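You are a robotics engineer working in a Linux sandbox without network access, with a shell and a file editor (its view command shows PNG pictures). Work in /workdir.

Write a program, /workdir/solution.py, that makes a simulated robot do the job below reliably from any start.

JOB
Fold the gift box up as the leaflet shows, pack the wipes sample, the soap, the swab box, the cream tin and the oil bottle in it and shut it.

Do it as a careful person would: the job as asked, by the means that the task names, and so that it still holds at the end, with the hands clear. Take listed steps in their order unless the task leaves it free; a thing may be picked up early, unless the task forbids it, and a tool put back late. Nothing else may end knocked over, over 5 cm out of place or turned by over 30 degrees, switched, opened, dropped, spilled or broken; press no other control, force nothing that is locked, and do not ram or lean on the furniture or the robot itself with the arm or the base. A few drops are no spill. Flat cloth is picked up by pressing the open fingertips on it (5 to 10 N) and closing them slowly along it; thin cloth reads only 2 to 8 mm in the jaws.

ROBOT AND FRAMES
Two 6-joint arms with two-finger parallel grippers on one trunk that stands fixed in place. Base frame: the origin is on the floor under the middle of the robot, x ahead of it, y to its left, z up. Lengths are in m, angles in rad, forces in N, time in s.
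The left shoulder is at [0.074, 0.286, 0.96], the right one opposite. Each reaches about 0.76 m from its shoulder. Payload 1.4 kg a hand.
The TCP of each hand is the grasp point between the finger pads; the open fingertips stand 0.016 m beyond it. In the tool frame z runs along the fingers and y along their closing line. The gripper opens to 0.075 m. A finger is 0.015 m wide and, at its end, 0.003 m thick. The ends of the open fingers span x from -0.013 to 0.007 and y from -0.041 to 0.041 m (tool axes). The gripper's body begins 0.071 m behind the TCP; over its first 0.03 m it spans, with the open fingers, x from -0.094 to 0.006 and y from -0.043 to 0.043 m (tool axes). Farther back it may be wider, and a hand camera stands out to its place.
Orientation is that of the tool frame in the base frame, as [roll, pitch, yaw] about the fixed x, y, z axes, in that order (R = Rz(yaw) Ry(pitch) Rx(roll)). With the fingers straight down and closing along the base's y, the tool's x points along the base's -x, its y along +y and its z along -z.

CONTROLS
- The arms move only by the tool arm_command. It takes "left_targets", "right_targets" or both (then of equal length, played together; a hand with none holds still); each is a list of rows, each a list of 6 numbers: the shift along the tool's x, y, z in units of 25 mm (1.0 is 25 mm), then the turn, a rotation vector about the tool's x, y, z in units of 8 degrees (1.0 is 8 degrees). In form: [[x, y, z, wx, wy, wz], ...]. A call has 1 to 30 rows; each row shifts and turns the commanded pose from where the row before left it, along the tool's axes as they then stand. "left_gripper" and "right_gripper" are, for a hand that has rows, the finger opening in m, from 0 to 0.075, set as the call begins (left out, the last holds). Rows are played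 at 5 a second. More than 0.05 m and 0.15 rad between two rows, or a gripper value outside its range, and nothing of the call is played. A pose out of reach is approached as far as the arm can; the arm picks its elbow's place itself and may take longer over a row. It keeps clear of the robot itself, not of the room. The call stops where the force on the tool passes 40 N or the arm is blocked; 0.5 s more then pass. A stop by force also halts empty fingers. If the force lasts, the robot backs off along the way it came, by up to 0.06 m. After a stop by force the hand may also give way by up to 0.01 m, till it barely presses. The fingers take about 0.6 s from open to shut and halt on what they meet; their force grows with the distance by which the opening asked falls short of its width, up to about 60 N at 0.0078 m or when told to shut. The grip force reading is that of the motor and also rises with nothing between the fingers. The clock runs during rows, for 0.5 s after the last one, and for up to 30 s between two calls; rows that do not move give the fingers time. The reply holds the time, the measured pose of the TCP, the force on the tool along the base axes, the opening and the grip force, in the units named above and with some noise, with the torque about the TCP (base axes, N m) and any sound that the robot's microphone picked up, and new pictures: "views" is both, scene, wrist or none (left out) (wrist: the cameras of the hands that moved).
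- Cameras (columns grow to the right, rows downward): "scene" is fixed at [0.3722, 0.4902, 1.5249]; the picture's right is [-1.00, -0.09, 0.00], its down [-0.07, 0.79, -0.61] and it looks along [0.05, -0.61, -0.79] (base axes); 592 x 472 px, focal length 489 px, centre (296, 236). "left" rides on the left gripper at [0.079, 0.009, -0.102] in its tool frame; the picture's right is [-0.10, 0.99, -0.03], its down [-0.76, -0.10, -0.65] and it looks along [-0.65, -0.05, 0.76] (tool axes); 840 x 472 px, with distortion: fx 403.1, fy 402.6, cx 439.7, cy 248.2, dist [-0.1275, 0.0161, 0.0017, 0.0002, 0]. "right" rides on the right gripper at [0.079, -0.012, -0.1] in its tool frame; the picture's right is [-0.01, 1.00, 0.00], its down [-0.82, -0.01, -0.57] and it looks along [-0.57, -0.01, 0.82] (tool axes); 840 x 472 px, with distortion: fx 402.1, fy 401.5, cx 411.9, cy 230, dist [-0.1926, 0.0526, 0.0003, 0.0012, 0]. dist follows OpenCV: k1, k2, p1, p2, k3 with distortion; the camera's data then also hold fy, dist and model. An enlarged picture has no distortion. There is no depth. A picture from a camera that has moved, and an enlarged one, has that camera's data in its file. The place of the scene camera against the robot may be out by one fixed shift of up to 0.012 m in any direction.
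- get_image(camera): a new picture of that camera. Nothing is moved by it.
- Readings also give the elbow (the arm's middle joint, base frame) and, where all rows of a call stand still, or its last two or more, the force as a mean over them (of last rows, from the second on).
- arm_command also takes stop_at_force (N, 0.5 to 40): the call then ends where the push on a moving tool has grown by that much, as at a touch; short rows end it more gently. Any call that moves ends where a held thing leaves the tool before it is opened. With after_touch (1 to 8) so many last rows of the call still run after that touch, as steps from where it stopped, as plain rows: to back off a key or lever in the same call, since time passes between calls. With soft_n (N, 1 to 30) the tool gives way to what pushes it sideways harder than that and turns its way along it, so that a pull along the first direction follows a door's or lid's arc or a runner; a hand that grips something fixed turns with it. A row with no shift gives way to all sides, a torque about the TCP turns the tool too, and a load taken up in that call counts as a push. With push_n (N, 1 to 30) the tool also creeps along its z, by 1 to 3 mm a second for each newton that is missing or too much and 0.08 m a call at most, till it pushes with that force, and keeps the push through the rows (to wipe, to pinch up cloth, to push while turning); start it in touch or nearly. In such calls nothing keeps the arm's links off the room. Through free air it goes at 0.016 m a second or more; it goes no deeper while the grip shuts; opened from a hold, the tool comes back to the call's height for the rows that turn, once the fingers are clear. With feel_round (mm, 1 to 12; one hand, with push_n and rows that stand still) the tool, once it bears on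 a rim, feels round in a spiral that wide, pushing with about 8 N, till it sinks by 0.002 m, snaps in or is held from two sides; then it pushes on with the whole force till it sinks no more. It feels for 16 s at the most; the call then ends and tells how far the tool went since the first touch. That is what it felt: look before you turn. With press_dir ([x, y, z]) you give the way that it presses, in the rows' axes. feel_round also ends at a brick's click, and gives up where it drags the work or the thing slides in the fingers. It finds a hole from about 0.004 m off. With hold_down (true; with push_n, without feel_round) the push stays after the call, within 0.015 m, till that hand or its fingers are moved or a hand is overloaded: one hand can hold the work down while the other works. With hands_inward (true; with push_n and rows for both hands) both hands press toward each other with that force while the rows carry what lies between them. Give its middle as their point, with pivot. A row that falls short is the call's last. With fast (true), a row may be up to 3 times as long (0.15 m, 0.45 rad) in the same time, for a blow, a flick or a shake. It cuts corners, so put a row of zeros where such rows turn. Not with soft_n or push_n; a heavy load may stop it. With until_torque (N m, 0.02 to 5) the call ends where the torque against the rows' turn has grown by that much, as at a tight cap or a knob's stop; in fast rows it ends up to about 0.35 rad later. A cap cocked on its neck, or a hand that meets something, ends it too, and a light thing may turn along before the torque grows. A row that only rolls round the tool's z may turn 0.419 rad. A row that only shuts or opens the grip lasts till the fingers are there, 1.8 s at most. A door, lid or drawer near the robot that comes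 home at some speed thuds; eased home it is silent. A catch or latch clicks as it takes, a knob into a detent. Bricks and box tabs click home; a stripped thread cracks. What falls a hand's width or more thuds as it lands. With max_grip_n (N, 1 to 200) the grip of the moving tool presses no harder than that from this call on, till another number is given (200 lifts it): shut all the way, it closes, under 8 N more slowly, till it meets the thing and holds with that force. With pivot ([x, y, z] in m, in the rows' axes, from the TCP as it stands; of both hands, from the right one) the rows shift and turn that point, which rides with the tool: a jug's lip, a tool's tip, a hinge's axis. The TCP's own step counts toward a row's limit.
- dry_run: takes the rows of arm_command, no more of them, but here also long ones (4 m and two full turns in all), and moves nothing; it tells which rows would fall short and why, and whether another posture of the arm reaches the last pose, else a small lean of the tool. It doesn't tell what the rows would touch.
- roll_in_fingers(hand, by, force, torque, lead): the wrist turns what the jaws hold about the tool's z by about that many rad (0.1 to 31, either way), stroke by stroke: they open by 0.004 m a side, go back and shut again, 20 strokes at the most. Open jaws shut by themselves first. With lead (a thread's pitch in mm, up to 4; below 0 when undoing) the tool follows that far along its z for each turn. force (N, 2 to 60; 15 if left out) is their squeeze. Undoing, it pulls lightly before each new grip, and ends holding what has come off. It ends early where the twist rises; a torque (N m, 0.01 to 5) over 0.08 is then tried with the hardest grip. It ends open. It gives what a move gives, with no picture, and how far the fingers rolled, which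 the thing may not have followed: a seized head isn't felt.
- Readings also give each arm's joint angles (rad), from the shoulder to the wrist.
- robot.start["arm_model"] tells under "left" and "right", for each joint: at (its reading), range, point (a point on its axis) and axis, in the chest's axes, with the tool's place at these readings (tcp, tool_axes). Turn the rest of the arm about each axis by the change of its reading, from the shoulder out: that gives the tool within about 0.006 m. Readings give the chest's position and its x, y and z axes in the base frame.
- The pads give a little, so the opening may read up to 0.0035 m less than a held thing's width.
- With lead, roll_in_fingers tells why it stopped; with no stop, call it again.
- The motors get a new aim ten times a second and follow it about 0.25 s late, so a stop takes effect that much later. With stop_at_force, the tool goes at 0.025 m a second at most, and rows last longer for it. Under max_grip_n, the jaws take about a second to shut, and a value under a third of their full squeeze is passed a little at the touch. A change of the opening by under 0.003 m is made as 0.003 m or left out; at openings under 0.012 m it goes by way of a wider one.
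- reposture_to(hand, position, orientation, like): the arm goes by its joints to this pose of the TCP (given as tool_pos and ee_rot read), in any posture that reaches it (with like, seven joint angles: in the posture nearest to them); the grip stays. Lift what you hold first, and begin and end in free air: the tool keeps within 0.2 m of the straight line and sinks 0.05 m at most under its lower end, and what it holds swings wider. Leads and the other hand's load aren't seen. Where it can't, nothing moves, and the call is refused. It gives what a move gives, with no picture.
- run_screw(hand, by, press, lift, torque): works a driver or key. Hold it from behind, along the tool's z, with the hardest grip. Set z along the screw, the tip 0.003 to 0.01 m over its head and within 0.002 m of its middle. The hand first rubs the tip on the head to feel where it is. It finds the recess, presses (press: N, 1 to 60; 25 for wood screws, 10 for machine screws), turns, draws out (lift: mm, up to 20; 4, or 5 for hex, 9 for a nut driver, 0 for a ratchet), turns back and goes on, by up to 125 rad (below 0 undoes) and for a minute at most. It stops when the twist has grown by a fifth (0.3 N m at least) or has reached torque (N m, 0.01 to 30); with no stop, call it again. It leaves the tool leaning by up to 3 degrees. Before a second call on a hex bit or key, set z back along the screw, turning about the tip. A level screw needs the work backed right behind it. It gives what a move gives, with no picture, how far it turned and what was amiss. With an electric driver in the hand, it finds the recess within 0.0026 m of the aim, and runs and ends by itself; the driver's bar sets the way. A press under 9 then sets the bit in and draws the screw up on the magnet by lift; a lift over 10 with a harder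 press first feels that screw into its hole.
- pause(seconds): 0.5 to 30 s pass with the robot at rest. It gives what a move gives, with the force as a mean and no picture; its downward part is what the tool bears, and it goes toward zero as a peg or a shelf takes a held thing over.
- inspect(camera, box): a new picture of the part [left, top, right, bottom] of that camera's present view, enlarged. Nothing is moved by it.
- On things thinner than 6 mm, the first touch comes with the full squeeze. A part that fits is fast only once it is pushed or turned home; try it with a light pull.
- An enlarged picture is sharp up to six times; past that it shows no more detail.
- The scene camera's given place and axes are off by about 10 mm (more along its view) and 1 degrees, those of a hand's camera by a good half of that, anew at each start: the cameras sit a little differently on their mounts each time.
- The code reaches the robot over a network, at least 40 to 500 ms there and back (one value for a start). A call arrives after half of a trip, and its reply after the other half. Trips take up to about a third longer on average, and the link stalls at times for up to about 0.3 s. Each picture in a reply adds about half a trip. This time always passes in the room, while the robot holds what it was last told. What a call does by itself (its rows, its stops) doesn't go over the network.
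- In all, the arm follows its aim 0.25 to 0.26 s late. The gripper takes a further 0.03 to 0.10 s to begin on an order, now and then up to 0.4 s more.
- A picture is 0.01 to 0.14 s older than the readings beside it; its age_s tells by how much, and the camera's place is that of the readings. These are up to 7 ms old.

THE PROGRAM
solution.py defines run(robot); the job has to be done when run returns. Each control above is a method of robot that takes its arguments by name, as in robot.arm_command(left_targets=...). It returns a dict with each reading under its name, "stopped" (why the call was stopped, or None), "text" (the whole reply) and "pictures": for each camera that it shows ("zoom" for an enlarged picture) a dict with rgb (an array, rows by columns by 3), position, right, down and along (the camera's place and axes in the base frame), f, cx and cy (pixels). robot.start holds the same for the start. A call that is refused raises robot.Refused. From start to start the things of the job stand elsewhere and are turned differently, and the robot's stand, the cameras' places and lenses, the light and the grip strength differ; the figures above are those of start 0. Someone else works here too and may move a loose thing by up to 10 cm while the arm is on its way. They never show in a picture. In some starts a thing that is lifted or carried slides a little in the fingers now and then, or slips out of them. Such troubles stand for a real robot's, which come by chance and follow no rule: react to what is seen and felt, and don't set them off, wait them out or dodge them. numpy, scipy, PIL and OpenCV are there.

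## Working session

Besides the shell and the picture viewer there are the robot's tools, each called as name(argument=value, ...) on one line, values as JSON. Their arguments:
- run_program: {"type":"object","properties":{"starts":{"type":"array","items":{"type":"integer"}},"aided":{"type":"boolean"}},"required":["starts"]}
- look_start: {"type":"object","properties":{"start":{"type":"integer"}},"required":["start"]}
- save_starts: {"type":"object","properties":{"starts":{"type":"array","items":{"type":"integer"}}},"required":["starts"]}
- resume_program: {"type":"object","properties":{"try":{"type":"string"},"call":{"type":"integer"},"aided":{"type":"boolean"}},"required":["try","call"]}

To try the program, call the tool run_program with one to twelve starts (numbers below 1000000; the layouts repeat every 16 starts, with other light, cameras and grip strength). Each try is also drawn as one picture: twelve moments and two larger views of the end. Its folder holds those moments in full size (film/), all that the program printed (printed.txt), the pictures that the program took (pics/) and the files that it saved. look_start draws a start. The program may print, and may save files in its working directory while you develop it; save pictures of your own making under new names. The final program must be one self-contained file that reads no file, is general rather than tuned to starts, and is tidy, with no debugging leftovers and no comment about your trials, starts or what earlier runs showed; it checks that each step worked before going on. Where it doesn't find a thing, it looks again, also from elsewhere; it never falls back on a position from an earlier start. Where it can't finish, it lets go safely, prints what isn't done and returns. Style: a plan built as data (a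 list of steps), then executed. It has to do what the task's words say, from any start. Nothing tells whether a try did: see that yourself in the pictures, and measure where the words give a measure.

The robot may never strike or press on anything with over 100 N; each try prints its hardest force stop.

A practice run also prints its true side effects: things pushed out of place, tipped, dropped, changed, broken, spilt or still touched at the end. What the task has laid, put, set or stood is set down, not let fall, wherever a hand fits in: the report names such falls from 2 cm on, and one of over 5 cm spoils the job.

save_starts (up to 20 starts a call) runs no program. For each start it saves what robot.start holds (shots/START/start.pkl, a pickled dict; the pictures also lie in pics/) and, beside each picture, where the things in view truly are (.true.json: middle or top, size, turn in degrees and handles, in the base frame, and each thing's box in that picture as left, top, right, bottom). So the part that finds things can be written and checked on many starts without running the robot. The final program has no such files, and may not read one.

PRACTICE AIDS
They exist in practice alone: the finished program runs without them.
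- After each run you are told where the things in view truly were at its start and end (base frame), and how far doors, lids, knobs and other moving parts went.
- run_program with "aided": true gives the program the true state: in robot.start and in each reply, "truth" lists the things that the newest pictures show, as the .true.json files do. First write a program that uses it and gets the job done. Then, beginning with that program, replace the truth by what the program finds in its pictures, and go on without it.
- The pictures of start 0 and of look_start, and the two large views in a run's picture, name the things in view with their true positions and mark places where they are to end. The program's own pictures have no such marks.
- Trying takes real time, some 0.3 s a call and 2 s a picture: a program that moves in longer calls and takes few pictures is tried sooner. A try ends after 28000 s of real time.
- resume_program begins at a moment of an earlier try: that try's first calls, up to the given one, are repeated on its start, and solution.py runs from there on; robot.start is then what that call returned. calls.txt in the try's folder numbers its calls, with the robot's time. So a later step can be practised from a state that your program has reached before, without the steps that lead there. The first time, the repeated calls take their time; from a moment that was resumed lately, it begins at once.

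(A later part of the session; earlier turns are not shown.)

run_program(starts=[160,161,162,163,164,165,166,167])

```text
start 160: the program ran to its end; ended at 2248 s after 828 calls; force stops 0; side effects: none; picture: runs/114_start160/film.png
truly, at the start (base frame, m): gift box middle [0.414, 0.071, 0.744], turned -87.0 degrees; wipes sample middle [0.337, -0.27, 0.754], turned 70.0 degrees; gift box inside top [0.416, 0.071, 0.746], turned -87.0 degrees; soap middle [0.511, -0.357, 0.753], turned 128.0 degrees; swab box middle [0.572, -0.136, 0.752], turned 70.0 degrees; cream tin middle [0.36, -0.189, 0.752], turned 3.0 degrees; oil bottle middle [0.437, -0.3, 0.752], turned 75.0 degrees; gift box inner wall middle [0.276, 0.064, 0.744], turned to 0.0 degrees (shut 90.0, open 0.0); gift box wall top middle [0.301, 0.065, 0.744], turned to 0.0 degrees (shut 90.0, open 0.0); gift box front wall middle [0.327, 0.067, 0.744], turned to -0.1 degrees (shut 90.0, open 0.0); gift box right front ear middle [0.332, -0.077, 0.744], turned to -0.0 degrees (shut 90.0, open 0.0); gift box left front ear middle [0.318, 0.21, 0.744], turned to -0.0 degrees (shut 90.0, open 0.0); gift box right side middle [0.421, -0.073, 0.744], turned to -0.0 degrees (shut 90.0, open 0.0); gift box left side middle [0.407, 0.215, 0.744], turned to -0.0 degrees (shut 90.0, open 0.0); gift box back wall middle [0.501, 0.075, 0.744], turned to -0.0 degrees (shut 90.0, open 0.0); gift box right back ear middle [0.507, -0.069, 0.744], turned to 0.0 degrees (shut 90.0, open 0.0)
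truly, at the end (base frame, m): gift box middle [0.412, -0.023, 0.744], turned 39.0 degrees
truly, parts that move: gift box inner wall turns from 90 (shut) to 0 (open) degrees: 0 at the start, -0.6 to 111.2 on the way, 92.1 at the end; gift box wall top turns from 90 (shut) to 0 (open) degrees: 0 at the start, 0 to 96.8 on the way, 87 at the end; gift box front wall turns from 90 (shut) to 0 (open) degrees: -0.1 at the start, -0.1 to 90 on the way, 89.3 at the end; gift box right front ear turns from 90 (shut) to 0 (open) degrees: -0 at the start, -1.8 to 156.4 on the way, 89.6 at the end; gift box left front ear turns from 90 (shut) to 0 (open) degrees: -0 at the start, -0.5 to 154.7 on the way, 89.6 at the end; gift box right side turns from 90 (shut) to 0 (open) degrees: -0 at the start, -0.1 to 132.8 on the way, 89.6 at the end; gift box left side turns from 90 (shut) to 0 (open) degrees: -0 at the start, -0.1 to 132.1 on the way, 89.6 at the end; gift box back wall turns from 90 (shut) to 0 (open) degrees: -0 at the start, -4 to 90.7 on the way, 87.4 at the end
right side: bend an ear up
right side: lever it up by that ear
right side: stand it up
left side: bend an ear up
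left side: lever it up by that ear
left side: stand it up
left side's crease: press it home
right side's crease: press it home
right back ear: turn it in
right front ear: turn it in
left back ear: turn it in
left front ear: turn it in
front wall: start its fold
front wall: push it up
front wall: bend its top over
front wall: tuck the inner wall in
flap: start the fold of the back wall, which lifts the lid off the table
flap: fold it in
left wing: start its fold
left wing: crease it
right wing: start its fold
right wing: crease it
back wall: push it up
wipes sample: pack it
soap: pack it
swab box: pack it
cream tin: pack it
oil bottle: pack it
lid: shut it with the wings and the flap inside
The box is folded, packed and shut.

start 161: the program ran to its end; ended at 2448 s after 1047 calls; force stops 0; side effects: none; picture: runs/114_start161/film.png
truly, at the start (base frame, m): gift box middle [0.449, 0.17, 0.746], turned -23.0 degrees; wipes sample middle [0.367, -0.203, 0.756], turned -87.0 degrees; gift box inside top [0.45, 0.171, 0.748], turned -23.0 degrees; soap middle [0.557, -0.069, 0.755], turned 163.0 degrees; swab box middle [0.33, -0.033, 0.754], turned -72.0 degrees; cream tin middle [0.298, -0.2, 0.754], turned -76.0 degrees; oil bottle middle [0.434, -0.13, 0.754], turned 99.0 degrees; gift box left front ear middle [0.282, 0.144, 0.746], turned to -0.0 degrees (shut 90.0, open 0.0); gift box wall top middle [0.405, 0.066, 0.746], turned to 0.0 degrees (shut 90.0, open 0.0); gift box front wall middle [0.415, 0.09, 0.746], turned to -0.1 degrees (shut 90.0, open 0.0); gift box inner wall middle [0.395, 0.043, 0.746], turned to 0.0 degrees (shut 90.0, open 0.0); gift box left side middle [0.316, 0.226, 0.746], turned to -0.0 degrees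 (shut 90.0, open 0.0); gift box left back ear middle [0.35, 0.305, 0.746], turned to 0.0 degrees (shut 90.0, open 0.0); gift box back wall middle [0.483, 0.25, 0.746], turned to -0.0 degrees (shut 90.0, open 0.0); gift box right front ear middle [0.547, 0.031, 0.746], turned to -0.0 degrees (shut 90.0, open 0.0); gift box right side middle [0.582, 0.113, 0.746], turned to -0.0 degrees (shut 90.0, open 0.0)
truly, at the end (base frame, m): gift box inside top [0.425, 0.104, 0.748], turned 140.0 degrees; tub nozzle middle [0.337, 0.541, 0.758], turned -127.0 degrees; wipes roll middle [0.456, 0.675, 0.786], turned -101.0 degrees; tub nozzle middle [0.48, 0.571, 0.758], turned -66.0 degrees; wipes roll middle [0.528, 0.629, 0.786], turned -56.0 degrees; gift box right side middle [0.334, 0.184, 0.769], turned to 89.9 degrees (shut 90.0, open 0.0); gift box right lid wing middle [0.335, 0.176, 0.771], turned to 97.2 degrees (shut 90.0, open 0.0); tub nozzle middle [0.561, 0.51, 0.758], turned -88.0 degrees
truly, parts that move: gift box left front ear turns from 90 (shut) to 0 (open) degrees: -0 at the start, -1.1 to 154 on the way, 89.6 at the end; gift box wall top turns from 90 (shut) to 0 (open) degrees: 0 at the start, 0 to 97.4 on the way, 86.9 at the end; gift box front wall turns from 90 (shut) to 0 (open) degrees: -0.1 at the start, -0.1 to 90 on the way, 89.3 at the end; gift box inner wall turns from 90 (shut) to 0 (open) degrees: 0 at the start, 0 to 111 on the way, 92.1 at the end; gift box left side turns from 90 (shut) to 0 (open) degrees: -0 at the start, -0.1 to 132.1 on the way, 89.8 at the end; gift box left back ear turns from 90 (shut) to 0 (open) degrees: 0 at the start, 0 to 154.1 on the way, 89.4 at the end; gift box back wall turns from 90 (shut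) to 0 (open) degrees: -0 at the start, -3.7 to 90.6 on the way, 87.4 at the end; gift box right front ear turns from 90 (shut) to 0 (open) degrees: -0 at the start, -0.8 to 154.6 on the way, 89.6 at the end
right side: bend an ear up
right side: lever it up by that ear
right side: stand it up
left side: bend an ear up
left side: lever it up by that ear
left side: stand it up
left side's crease: press it home
right side's crease: press it home
right back ear: turn it in
right front ear: turn it in
left back ear: turn it in
left front ear: turn it in
front wall: start its fold
front wall: push it up
front wall: bend its top over
front wall: tuck the inner wall in
flap: start the fold of the back wall, which lifts the lid off the table
flap: fold it in
left wing: start its fold
left wing: crease it
right wing: start its fold
right wing: crease it
back wall: push it up
  trouble: a move ended early (stopped in row 2 (right hand): the held thing left the tool; the commanded pose is now the measured one)
back wall: push it up
  trouble: the wipes sample is not where it was
back wall: push it up
wipes sample: pack it
soap: pack it
swab box: pack it
cream tin: pack it
oil bottle: pack it
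lid: shut it with the wings and the flap inside
The box is folded, packed and shut.

start 162: the program ran to its end; ended at 2396 s after 1034 calls; force stops 0; side effects: none; picture: runs/114_start162/film.png
truly, at the start (base frame, m): gift box middle [0.367, 0.252, 0.739], turned -23.0 degrees; wipes sample middle [0.339, 0.049, 0.748], turned -179.0 degrees; gift box inside top [0.368, 0.254, 0.74], turned -23.0 degrees; soap middle [0.25, -0.024, 0.747], turned 168.0 degrees; swab box middle [0.387, -0.071, 0.746], turned 21.0 degrees; cream tin middle [0.508, -0.006, 0.746], turned 115.0 degrees; oil bottle middle [0.303, -0.094, 0.746], turned 102.0 degrees; gift box front wall middle [0.333, 0.173, 0.739], turned to -0.1 degrees (shut 90.0, open 0.0); gift box wall top middle [0.323, 0.149, 0.739], turned to 0.0 degrees (shut 90.0, open 0.0); gift box inner wall middle [0.313, 0.125, 0.739], turned to 0.0 degrees (shut 90.0, open 0.0); gift box left side middle [0.235, 0.309, 0.739], turned to -0.0 degrees (shut 90.0, open 0.0); gift box left front ear middle [0.2, 0.227, 0.739], turned to -0.0 degrees (shut 90.0, open 0.0); gift box back wall middle [0.401, 0.332, 0.739], turned to -0.0 degrees (shut 90.0, open 0.0); gift box right front ear middle [0.465, 0.114, 0.739], turned to -0.0 degrees (shut 90.0, open 0.0); gift box right side middle [0.5, 0.196, 0.739], turned to -0.0 degrees (shut 90.0, open 0.0); gift box left back ear middle [0.269, 0.388, 0.739], turned to 0.0 degrees (shut 90.0, open 0.0)
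truly, at the end (base frame, m): gift box middle [0.331, 0.11, 0.739], turned -4.0 degrees; gift box inside top [0.331, 0.112, 0.74], turned -4.0 degrees; tub nozzle middle [0.178, 0.666, 0.75], turned -46.0 degrees; tub nozzle middle [0.329, 0.662, 0.75], turned -125.0 degrees; wipes roll middle [0.227, 0.795, 0.779], turned -99.0 degrees; wipes roll middle [0.366, 0.809, 0.779], turned -34.0 degrees; tub nozzle middle [0.467, 0.683, 0.75], turned -143.0 degrees; wipes roll middle [0.442, 0.759, 0.779], turned -71.0 degrees; gift box back wall middle [0.335, 0.175, 0.762], turned to 87.5 degrees (shut 90.0, open 0.0)
truly, parts that move: gift box front wall turns from 90 (shut) to 0 (open) degrees: -0.1 at the start, -4 to 91.9 on the way, 89.3 at the end; gift box wall top turns from 90 (shut) to 0 (open) degrees: 0 at the start, 0 to 98.5 on the way, 86.7 at the end; gift box inner wall turns from 90 (shut) to 0 (open) degrees: 0 at the start, 0 to 111.1 on the way, 92.4 at the end; gift box left side turns from 90 (shut) to 0 (open) degrees: -0 at the start, -0.1 to 132.5 on the way, 89.1 at the end; gift box left front ear turns from 90 (shut) to 0 (open) degrees: -0 at the start, -0.8 to 150 on the way, 89.6 at the end; gift box back wall turns from 90 (shut) to 0 (open) degrees: -0 at the start, -3.6 to 90.7 on the way, 87.5 at the end; gift box right front ear turns from 90 (shut) to 0 (open) degrees: -0 at the start, -0 to 155.4 on the way, 89.6 at the end; gift box right side turns from 90 (shut) to 0 (open) degrees: -0 at the start, -0.1 to 132 on the way, 89.8 at the end
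right side: bend an ear up
right side: lever it up by that ear
right side: stand it up
left side: bend an ear up
left side: lever it up by that ear
left side: stand it up
left side's crease: press it home
right side's crease: press it home
right back ear: turn it in
right front ear: turn it in
left back ear: turn it in
left front ear: turn it in
front wall: start its fold
front wall: push it up
front wall: bend its top over
front wall: tuck the inner wall in
flap: start the fold of the back wall, which lifts the lid off the table
flap: fold it in
left wing: start its fold
left wing: crease it
right wing: start its fold
right wing: crease it
back wall: push it up
wipes sample: pack it
soap: pack it
swab box: pack it
  trouble: the swab box is not where it was
swab box: pack it
cream tin: pack it
oil bottle: pack it
  trouble: a move ended early (stopped in row 7 (left hand): the held thing left the tool; the commanded pose is now the measured one)
oil bottle: pack it
lid: shut it with the wings and the flap inside
The box is folded, packed and shut.

start 163: the program ran to its end; ended at 2067 s after 870 calls; force stops 0; side effects: none; picture: runs/114_start163/film.png
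truly, at the start (base frame, m): gift box middle [0.291, 0.141, 0.745], turned -73.0 degrees; wipes sample middle [0.474, -0.17, 0.754], turned 150.0 degrees; gift box inside top [0.293, 0.142, 0.746], turned -73.0 degrees; soap middle [0.458, -0.061, 0.753], turned -16.0 degrees; swab box middle [0.32, -0.143, 0.752], turned 86.0 degrees; cream tin middle [0.258, -0.06, 0.754], turned 62.0 degrees; oil bottle middle [0.362, -0.076, 0.752], turned -20.0 degrees; gift box back wall middle [0.374, 0.166, 0.745], turned to -0.0 degrees (shut 90.0, open 0.0); gift box right side middle [0.333, 0.003, 0.745], turned to -0.0 degrees (shut 90.0, open 0.0); gift box front wall middle [0.208, 0.116, 0.745], turned to -0.0 degrees (shut 90.0, open 0.0); gift box right back ear middle [0.415, 0.028, 0.745], turned to 0.0 degrees (shut 90.0, open 0.0); gift box wall top middle [0.183, 0.109, 0.745], turned to -0.0 degrees (shut 90.0, open 0.0); gift box right front ear middle [0.247, -0.023, 0.745], turned to -0.0 degrees (shut 90.0, open 0.0); gift box inner wall middle [0.159, 0.101, 0.745], turned to -0.0 degrees (shut 90.0, open 0.0); gift box lid middle [0.452, 0.19, 0.745], turned to -0.0 degrees (shut 90.0, open 0.0); gift box right lid wing middle [0.493, 0.062, 0.745], turned to 0.0 degrees (shut 90.0, open 0.0)
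truly, at the end (base frame, m): gift box middle [0.416, 0.016, 0.745], turned -16.0 degrees; gift box inside top [0.416, 0.018, 0.746], turned -16.0 degrees; wipes roll middle [0.177, 0.649, 0.785], turned -25.0 degrees; tub nozzle middle [0.156, 0.498, 0.756], turned -119.0 degrees; tub nozzle middle [0.253, 0.533, 0.756], turned -97.0 degrees; wipes roll middle [0.285, 0.692, 0.785], turned -44.0 degrees; tub nozzle middle [0.368, 0.628, 0.756], turned -60.0 degrees; wipes roll middle [0.387, 0.722, 0.785], turned -67.0 degrees
truly, parts that move: gift box back wall turns from 90 (shut) to 0 (open) degrees: -0 at the start, -3.7 to 90.7 on the way, 87.4 at the end; gift box right side turns from 90 (shut) to 0 (open) degrees: -0 at the start, -0.1 to 131.6 on the way, 91.1 at the end; gift box front wall turns from 90 (shut) to 0 (open) degrees: -0 at the start, -0 to 90.6 on the way, 89.3 at the end; gift box right back ear turns from 90 (shut) to 0 (open) degrees: 0 at the start, 0 to 158.3 on the way, 89.6 at the end; gift box wall top turns from 90 (shut) to 0 (open) degrees: -0 at the start, -0 to 97.4 on the way, 87.2 at the end; gift box right front ear turns from 90 (shut) to 0 (open) degrees: -0 at the start, -0.7 to 151.4 on the way, 89.6 at the end; gift box inner wall turns from 90 (shut) to 0 (open) degrees: -0 at the start, -0 to 111.2 on the way, 91.9 at the end; gift box lid turns from 90 (shut) to 0 (open) degrees: -0 at the start, -0.6 to 94.7 on the way, 94.4 at the end
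right side: bend an ear up
right side: lever it up by that ear
right side: stand it up
left side: bend an ear up
left side: lever it up by that ear
left side: stand it up
left side's crease: press it home
right side's crease: press it home
right back ear: turn it in
right front ear: turn it in
left back ear: turn it in
left front ear: turn it in
front wall: start its fold
front wall: push it up
front wall: bend its top over
front wall: tuck the inner wall in
flap: start the fold of the back wall, which lifts the lid off the table
flap: fold it in
left wing: start its fold
left wing: crease it
right wing: start its fold
right wing: crease it
back wall: push it up
wipes sample: pack it
soap: pack it
  trouble: the soap is not where it was
soap: pack it
swab box: pack it
cream tin: pack it
oil bottle: pack it
lid: shut it with the wings and the flap inside
The box is folded, packed and shut.

start 164: the program ran to its end; ended at 2523 s after 993 calls; force stops 0; side effects: none; picture: runs/114_start164/film.png
truly, at the start (base frame, m): gift box middle [0.336, 0.264, 0.751], turned 76.0 degrees; wipes sample middle [0.553, 0.061, 0.76], turned 102.0 degrees; gift box inside top [0.334, 0.265, 0.752], turned 76.0 degrees; soap middle [0.461, 0.046, 0.759], turned -104.0 degrees; swab box middle [0.346, 0.05, 0.758], turned 135.0 degrees; cream tin middle [0.505, -0.052, 0.758], turned -154.0 degrees; oil bottle middle [0.393, -0.085, 0.758], turned 21.0 degrees; gift box back wall middle [0.252, 0.286, 0.751], turned to -0.0 degrees (shut 90.0, open 0.0); gift box front wall middle [0.42, 0.243, 0.751], turned to -0.1 degrees (shut 90.0, open 0.0); gift box left side middle [0.301, 0.125, 0.751], turned to -0.0 degrees (shut 90.0, open 0.0);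 gift box left back ear middle [0.217, 0.146, 0.751], turned to 0.0 degrees (shut 90.0, open 0.0); gift box wall top middle [0.445, 0.237, 0.751], turned to 0.0 degrees (shut 90.0, open 0.0); gift box lid middle [0.173, 0.306, 0.751], turned to 0.1 degrees (shut 90.0, open 0.0); gift box inner wall middle [0.47, 0.23, 0.751], turned to 0.0 degrees (shut 90.0, open 0.0); gift box left front ear middle [0.387, 0.103, 0.751], turned to -0.0 degrees (shut 90.0, open 0.0); gift box right side middle [0.371, 0.404, 0.751], turned to -0.0 degrees (shut 90.0, open 0.0)
truly, at the end (base frame, m): gift box inside top [0.346, 0.196, 0.752], turned -164.0 degrees; tub nozzle middle [0.153, 0.579, 0.762], turned -30.0 degrees; tub nozzle middle [0.243, 0.618, 0.762], turned -109.0 degrees; gift box wall top middle [0.329, 0.256, 0.796], turned to 88.2 degrees (shut 90.0, open 0.0); gift box front wall middle [0.328, 0.259, 0.773], turned to 89.4 degrees (shut 90.0, open 0.0); tub nozzle middle [0.385, 0.735, 0.762], turned -114.0 degrees; gift box lid flap middle [0.331, 0.248, 0.771], turned to 83.7 degrees (shut 90.0, open 0.0); gift box lid middle [0.347, 0.191, 0.792], turned to 95.7 degrees (shut 90.0, open 0.0); gift box right side middle [0.229, 0.165, 0.773], turned to 89.8 degrees (shut 90.0, open 0.0); gift box right lid wing middle [0.236, 0.161, 0.776], turned to 97.5 degrees (shut 90.0, open 0.0)
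truly, parts that move: gift box back wall turns from 90 (shut) to 0 (open) degrees: -0 at the start, -3.7 to 90.7 on the way, 87.5 at the end; gift box front wall turns from 90 (shut) to 0 (open) degrees: -0.1 at the start, -3.9 to 91.8 on the way, 89.4 at the end; gift box left side turns from 90 (shut) to 0 (open) degrees: -0 at the start, -0.1 to 132.3 on the way, 90.9 at the end; gift box left back ear turns from 90 (shut) to 0 (open) degrees: 0 at the start, -0.4 to 157.7 on the way, 89.4 at the end; gift box wall top turns from 90 (shut) to 0 (open) degrees: 0 at the start, 0 to 98.5 on the way, 88.2 at the end; gift box lid turns from 90 (shut) to 0 (open) degrees: 0.1 at the start, -0.6 to 95.8 on the way, 95.7 at the end; gift box inner wall turns from 90 (shut) to 0 (open) degrees: 0 at the start, 0 to 111 on the way, 91 at the end; gift box left front ear turns from 90 (shut) to 0 (open) degrees: -0 at the start, -0 to 147.2 on the way, 89.6 at the end
right side: bend an ear up
right side: lever it up by that ear
right side: stand it up
left side: bend an ear up
left side: lever it up by that ear
left side: stand it up
left side's crease: press it home
right side's crease: press it home
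right back ear: turn it in
right front ear: turn it in
left back ear: turn it in
left front ear: turn it in
front wall: start its fold
front wall: push it up
front wall: bend its top over
front wall: tuck the inner wall in
flap: start the fold of the back wall, which lifts the lid off the table
flap: fold it in
left wing: start its fold
left wing: crease it
right wing: start its fold
right wing: crease it
back wall: push it up
back wall: push it up
  trouble: the box has been moved
back wall: push it up
wipes sample: pack it
soap: pack it
swab box: pack it
cream tin: pack it
oil bottle: pack it
lid: shut it with the wings and the flap inside
The box is folded, packed and shut.

start 165: the program ran to its end; ended at 2199 s after 921 calls; force stops 0; side effects: none; picture: runs/114_start165/film.png
truly, at the start (base frame, m): gift box middle [0.394, 0.336, 0.739], turned -9.0 degrees; wipes sample middle [0.413, -0.049, 0.748], turned -55.0 degrees; gift box inside top [0.394, 0.337, 0.74], turned -9.0 degrees; soap middle [0.509, -0.054, 0.747], turned -83.0 degrees; swab box middle [0.396, 0.087, 0.746], turned 14.0 degrees; cream tin middle [0.468, -0.131, 0.746], turned 13.0 degrees; oil bottle middle [0.253, -0.049, 0.746], turned 116.0 degrees; gift box wall top middle [0.376, 0.225, 0.739], turned to 0.0 degrees (shut 90.0, open 0.0); gift box front wall middle [0.38, 0.25, 0.739], turned to -0.1 degrees (shut 90.0, open 0.0); gift box inner wall middle [0.372, 0.2, 0.739], turned to 0.0 degrees (shut 90.0, open 0.0); gift box left front ear middle [0.237, 0.27, 0.739], turned to -0.0 degrees (shut 90.0, open 0.0); gift box left side middle [0.251, 0.358, 0.739], turned to -0.0 degrees (shut 90.0, open 0.0); gift box back wall middle [0.407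, 0.421, 0.739], turned to -0.0 degrees (shut 90.0, open 0.0); gift box right front ear middle [0.522, 0.225, 0.739], turned to -0.0 degrees (shut 90.0, open 0.0); gift box left back ear middle [0.265, 0.443, 0.739], turned to 0.0 degrees (shut 90.0, open 0.0); gift box right side middle [0.536, 0.313, 0.739], turned to -0.0 degrees (shut 90.0, open 0.0)
truly, at the end (base frame, m): tub nozzle middle [0.28, 0.604, 0.75], turned -126.0 degrees; tub nozzle middle [0.425, 0.661, 0.75], turned -33.0 degrees; wipes roll middle [0.414, 0.763, 0.779], turned -128.0 degrees; gift box back wall middle [0.35, 0.213, 0.761], turned to 87.4 degrees (shut 90.0, open 0.0); gift box left lid wing middle [0.229, 0.162, 0.764], turned to 91.5 degrees (shut 90.0, open 0.0); gift box left side middle [0.224, 0.157, 0.761], turned to 89.8 degrees (shut 90.0, open 0.0); gift box lid middle [0.346, 0.155, 0.78], turned to 95.8 degrees (shut 90.0, open 0.0); tub nozzle middle [0.534, 0.647, 0.75], turned -128.0 degrees
truly, parts that move: gift box wall top turns from 90 (shut) to 0 (open) degrees: 0 at the start, 0 to 98.1 on the way, 87.7 at the end; gift box front wall turns from 90 (shut) to 0 (open) degrees: -0.1 at the start, -3.7 to 91.2 on the way, 89.3 at the end; gift box inner wall turns from 90 (shut) to 0 (open) degrees: 0 at the start, 0 to 110.6 on the way, 91.4 at the end; gift box left front ear turns from 90 (shut) to 0 (open) degrees: -0 at the start, -0 to 154 on the way, 89.6 at the end; gift box left side turns from 90 (shut) to 0 (open) degrees: -0 at the start, -0 to 132.1 on the way, 89.8 at the end; gift box back wall turns from 90 (shut) to 0 (open) degrees: -0 at the start, -0.5 to 90.7 on the way, 87.4 at the end; gift box right front ear turns from 90 (shut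) to 0 (open) degrees: -0 at the start, -0 to 156.5 on the way, 89.6 at the end; gift box left back ear turns from 90 (shut) to 0 (open) degrees: 0 at the start, -1.4 to 154.9 on the way, 89.6 at the end
right side: bend an ear up
right side: lever it up by that ear
right side: stand it up
left side: bend an ear up
left side: lever it up by that ear
left side: stand it up
left side's crease: press it home
right side's crease: press it home
right back ear: turn it in
right front ear: turn it in
left back ear: turn it in
left front ear: turn it in
front wall: start its fold
front wall: push it up
front wall: bend its top over
front wall: tuck the inner wall in
flap: start the fold of the back wall, which lifts the lid off the table
flap: fold it in
left wing: start its fold
left wing: crease it
right wing: start its fold
right wing: crease it
back wall: push it up
wipes sample: pack it
soap: pack it
swab box: pack it
cream tin: pack it
oil bottle: pack it
lid: shut it with the wings and the flap inside
The box is folded, packed and shut.

start 166: the program ran to its end; ended at 2186 s after 924 calls; force stops 0; side effects: none; picture: runs/114_start166/film.png
truly, at the start (base frame, m): gift box middle [0.375, 0.277, 0.732], turned -118.0 degrees; wipes sample middle [0.588, -0.012, 0.741], turned -67.0 degrees; gift box inside top [0.376, 0.276, 0.733], turned -118.0 degrees; soap middle [0.496, -0.166, 0.74], turned 112.0 degrees; swab box middle [0.416, -0.08, 0.739], turned 53.0 degrees; cream tin middle [0.345, -0.12, 0.739], turned 113.0 degrees; oil bottle middle [0.597, -0.119, 0.739], turned 11.0 degrees; gift box right side middle [0.307, 0.149, 0.732], turned to -0.0 degrees (shut 90.0, open 0.0); gift box right back ear middle [0.383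, 0.109, 0.732], turned to 0.0 degrees (shut 90.0, open 0.0); gift box right front ear middle [0.228, 0.191, 0.732], turned to -0.0 degrees (shut 90.0, open 0.0); gift box front wall middle [0.298, 0.318, 0.732], turned to -0.1 degrees (shut 90.0, open 0.0); gift box back wall middle [0.451, 0.236, 0.732], turned to -0.0 degrees (shut 90.0, open 0.0); gift box wall top middle [0.275, 0.33, 0.732], turned to 0.0 degrees (shut 90.0, open 0.0); gift box inner wall middle [0.253, 0.341, 0.732], turned to 0.0 degrees (shut 90.0, open 0.0); gift box right lid wing middle [0.463, 0.079, 0.732], turned to 0.0 degrees (shut 90.0, open 0.0); gift box lid middle [0.523, 0.198, 0.732], turned to 0.1 degrees (shut 90.0, open 0.0)
truly, at the end (base frame, m): gift box inside top [0.378, 0.11, 0.733], turned -154.0 degrees; tub nozzle middle [0.282, 0.515, 0.743], turned -109.0 degrees; wipes roll middle [0.375, 0.691, 0.772], turned -88.0 degrees; tub nozzle middle [0.418, 0.509, 0.743], turned -125.0 degrees; wipes roll middle [0.458, 0.663, 0.772], turned -145.0 degrees; tub nozzle middle [0.483, 0.543, 0.743], turned -136.0 degrees; gift box wall top middle [0.351, 0.166, 0.777], turned to 85.4 degrees (shut 90.0, open 0.0); gift box front wall middle [0.349, 0.169, 0.755], turned to 89.4 degrees (shut 90.0, open 0.0)
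truly, parts that move: gift box right side turns from 90 (shut) to 0 (open) degrees: -0 at the start, -0 to 132 on the way, 89.8 at the end; gift box right back ear turns from 90 (shut) to 0 (open) degrees: 0 at the start, 0 to 157.5 on the way, 89.4 at the end; gift box right front ear turns from 90 (shut) to 0 (open) degrees: -0 at the start, -1.7 to 154.3 on the way, 89.6 at the end; gift box front wall turns from 90 (shut) to 0 (open) degrees: -0.1 at the start, -3.7 to 92 on the way, 89.4 at the end; gift box back wall turns from 90 (shut) to 0 (open) degrees: -0 at the start, -7.4 to 90.7 on the way, 87.4 at the end; gift box wall top turns from 90 (shut) to 0 (open) degrees: 0 at the start, 0 to 97.8 on the way, 85.4 at the end; gift box inner wall turns from 90 (shut) to 0 (open) degrees: 0 at the start, 0 to 111.8 on the way, 93.7 at the end; gift box right lid wing turns from 90 (shut) to 0 (open) degrees: 0 at the start, 0 to 160.9 on the way, 95.4 at the end
left side: bend an ear up
left side: lever it up by that ear
left side: stand it up
right side: bend an ear up
right side: lever it up by that ear
right side: stand it up
right side's crease: press it home
left side's crease: press it home
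left back ear: turn it in
left front ear: turn it in
right back ear: turn it in
right front ear: turn it in
front wall: start its fold
front wall: push it up
front wall: bend its top over
front wall: tuck the inner wall in
flap: start the fold of the back wall, which lifts the lid off the table
flap: fold it in
right wing: start its fold
right wing: crease it
left wing: start its fold
left wing: crease it
back wall: push it up
wipes sample: pack it
  trouble: a move ended early (stopped in row 4 (left hand): the held thing left the tool; the commanded pose is now the measured one)
wipes sample: pack it
soap: pack it
swab box: pack it
cream tin: pack it
oil bottle: pack it
lid: shut it with the wings and the flap inside
  trouble: the box has been moved
lid: shut it with the wings and the flap inside
The box is folded, packed and shut.

start 167: the program ran to its end; ended at 2133 s after 904 calls; force stops 0; side effects: none; picture: runs/114_start167/film.png
truly, at the start (base frame, m): gift box middle [0.452, 0.218, 0.743], turned -97.0 degrees; wipes sample middle [0.459, -0.239, 0.752], turned -92.0 degrees; gift box inside top [0.454, 0.218, 0.744], turned -97.0 degrees; soap middle [0.592, -0.1, 0.751], turned -77.0 degrees; swab box middle [0.286, -0.206, 0.75], turned 82.0 degrees; cream tin middle [0.323, -0.095, 0.75], turned 174.0 degrees; oil bottle middle [0.348, -0.021, 0.75], turned 66.0 degrees; gift box front wall middle [0.366, 0.228, 0.743], turned to -0.1 degrees (shut 90.0, open 0.0); gift box wall top middle [0.34, 0.231, 0.743], turned to 0.0 degrees (shut 90.0, open 0.0); gift box inner wall middle [0.315, 0.234, 0.743], turned to 0.0 degrees (shut 90.0, open 0.0); gift box right front ear middle [0.347, 0.085, 0.743], turned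 to -0.0 degrees (shut 90.0, open 0.0); gift box right side middle [0.435, 0.075, 0.743], turned to -0.0 degrees (shut 90.0, open 0.0); gift box back wall middle [0.538, 0.208, 0.743], turned to -0.0 degrees (shut 90.0, open 0.0); gift box left front ear middle [0.38, 0.371, 0.743], turned to -0.0 degrees (shut 90.0, open 0.0); gift box right back ear middle [0.521, 0.065, 0.743], turned to 0.0 degrees (shut 90.0, open 0.0); gift box left side middle [0.469, 0.361, 0.743], turned to -0.0 degrees (shut 90.0, open 0.0)
truly, at the end (base frame, m): gift box inside top [0.372, 0.071, 0.744], turned -11.0 degrees
truly, parts that move: gift box front wall turns from 90 (shut) to 0 (open) degrees: -0.1 at the start, -0.1 to 90.5 on the way, 89.3 at the end; gift box wall top turns from 90 (shut) to 0 (open) degrees: 0 at the start, 0 to 98.1 on the way, 88 at the end; gift box inner wall turns from 90 (shut) to 0 (open) degrees: 0 at the start, 0 to 109.3 on the way, 91.1 at the end; gift box right front ear turns from 90 (shut) to 0 (open) degrees: -0 at the start, -0.8 to 151.3 on the way, 89.6 at the end; gift box right side turns from 90 (shut) to 0 (open) degrees: -0 at the start, -0 to 132.1 on the way, 90.1 at the end; gift box back wall turns from 90 (shut) to 0 (open) degrees: -0 at the start, -3.7 to 90.7 on the way, 87.4 at the end; gift box left front ear turns from 90 (shut) to 0 (open) degrees: -0 at the start, -0.5 to 152.6 on the way, 89.6 at the end; gift box right back ear turns from 90 (shut) to 0 (open) degrees: 0 at the start, 0 to 155.3 on the way, 89.4 at the end
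left side: bend an ear up
left side: lever it up by that ear
left side: stand it up
right side: bend an ear up
right side: lever it up by that ear
right side: stand it up
right side's crease: press it home
left side's crease: press it home
left back ear: turn it in
left front ear: turn it in
right back ear: turn it in
right front ear: turn it in
front wall: start its fold
front wall: push it up
front wall: bend its top over
front wall: tuck the inner wall in
flap: start the fold of the back wall, which lifts the lid off the table
flap: fold it in
right wing: start its fold
right wing: crease it
left wing: start its fold
left wing: crease it
back wall: push it up
wipes sample: pack it
soap: pack it
swab box: pack it
cream tin: pack it
oil bottle: pack it
lid: shut it with the wings and the flap inside
The box is folded, packed and shut.
```

```bash
cd /workdir && cat dev/ends.py dev/mont.py; python dev/ends.py '114_*'; ls runs/114_start160 runs/114_start160/film; ls runs/114_start160/pics | tail -24
```

```text
"""ends.py RUNGLOB: for each try, the look before the last step and the last two pictures"""
import sys,cv2,numpy as np,glob,re
rows=[]
for d in sorted(sum((glob.glob(f'/workdir/runs/{g}') for g in sys.argv[1:]),[])):
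    fs=sorted(glob.glob(d+'/pics/*.png'),key=lambda f:int(f.split('/')[-1].split('_')[0])); ns=[int(f.split('/')[-1].split('_')[0]) for f in fs]
    k=max(i for i in range(1,len(ns)) if ns[i]-ns[i-1]>14)
    row=[]
    for f in (fs[k-3],fs[k-2],fs[-2],fs[-1]):
        im=cv2.imread(f); L=np.log(cv2.GaussianBlur(im,(0,0),2)+25.); p=L[...,0]+L[...,2]-2*L[...,1]
        u=np.uint8(np.clip((p+.3)*200,0,255)); t,m=cv2.threshold(u,0,1,cv2.THRESH_OTSU); m=np.uint8(p>max(np.percentile(p,99)-.2,np.median(p)+.08))
        m=cv2.morphologyEx(cv2.morphologyEx(m,cv2.MORPH_OPEN,np.ones((7,7))),cv2.MORPH_CLOSE,np.ones((31,31)))
        n,lab,st,c=cv2.connectedComponentsWithStats(m)
        x,y,w,h=st[1+st[1:,4].argmax(),:4] if n>1 else (0,0,840,472); s=max(w/4,h/3,70)*1.15
        M=np.float32([[100/s,0,200-(x+w/2)*100/s],[0,100/s,150-(y+h/2)*100/s]])*.6; im=cv2.warpAffine(cv2.GaussianBlur(im,(0,0),.6),M,(240,180)); row.append(im)
    cv2.putText(row[0],d.split('start')[-1],(3,14),0,.5,(0,255,255),1); rows.append(np.hstack(row))
if len(rows)%2: rows.append(rows[0]*0)
cv2.imwrite('/tmp/m.png',np.vstack([np.hstack(rows[i:i+2]) for i in range(0,len(rows),2)]))
import sys,cv2,numpy as np,glob
run=sys.argv[1]; cols=int(sys.argv[2]); W=int(sys.argv[3]); ims=[]
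for n in sys.argv[4:]:
    f=(glob.glob(f'/workdir/runs/{run}/pics/{n}_*.png') or glob.glob(f'/workdir/runs/{n}'))[0]; im=cv2.imread(f); im=cv2.resize(im,(W,W*9//16),interpolation=cv2.INTER_AREA); cv2.putText(im,n[:14],(4,16),0,.5,(0,255,255),1); ims.append(im)
while len(ims)%cols: ims.append(ims[0]*0)
cv2.imwrite('/tmp/m.png',np.vstack([np.hstack(ims[i:i+cols]) for i in range(0,len(ims),cols)]))
runs/114_start160:
calls.txt
film
film.png
pics
printed.txt
solution.py

runs/114_start160/film:
00_0s.png
01_52s.png
02_103s.png
03_181s.png
04_325s.png
05_515s.png
06_806s.png
07_996s.png
08_1230s.png
09_1518s.png
10_1884s.png
11_2248s.png
820_left.json
820_left.png
821_right.json
821_right.png
824_right.json
824_right.png
833_right.json
833_right.png
839_left.json
839_left.png
840_right.json
840_right.png
845_right.json
845_right.png
854_left.json
854_left.png
855_right.json
855_right.png
860_left.json
860_left.png
889_left.json
889_left.png
890_right.json
890_right.png
```

View /tmp/m.png

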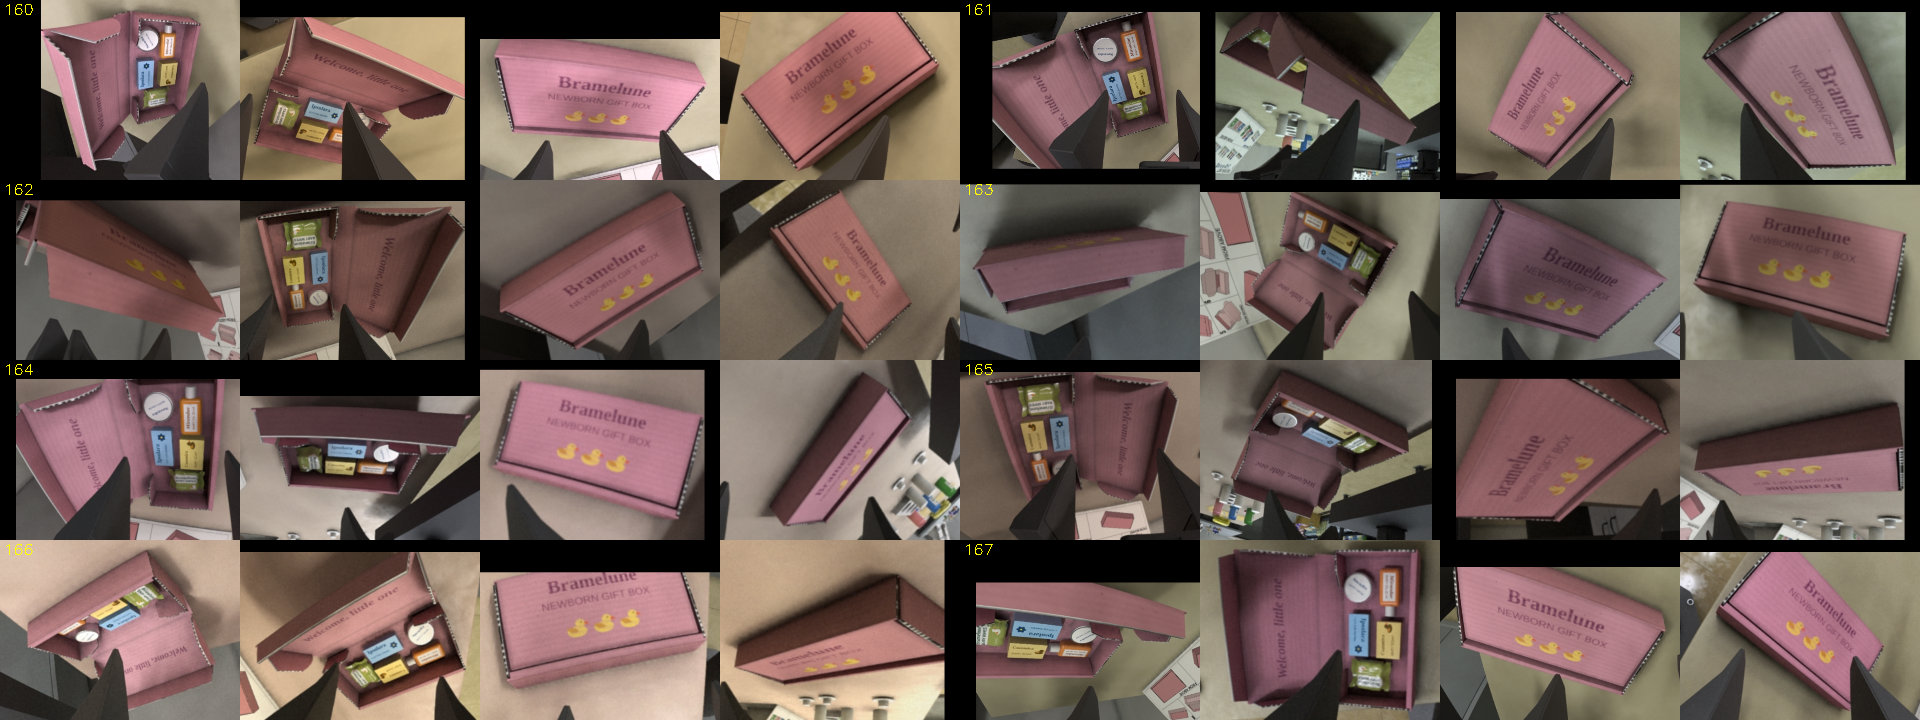

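```bash
cd /workdir; cmp solution.py dev/sol.py
```

```text
(no output)
```

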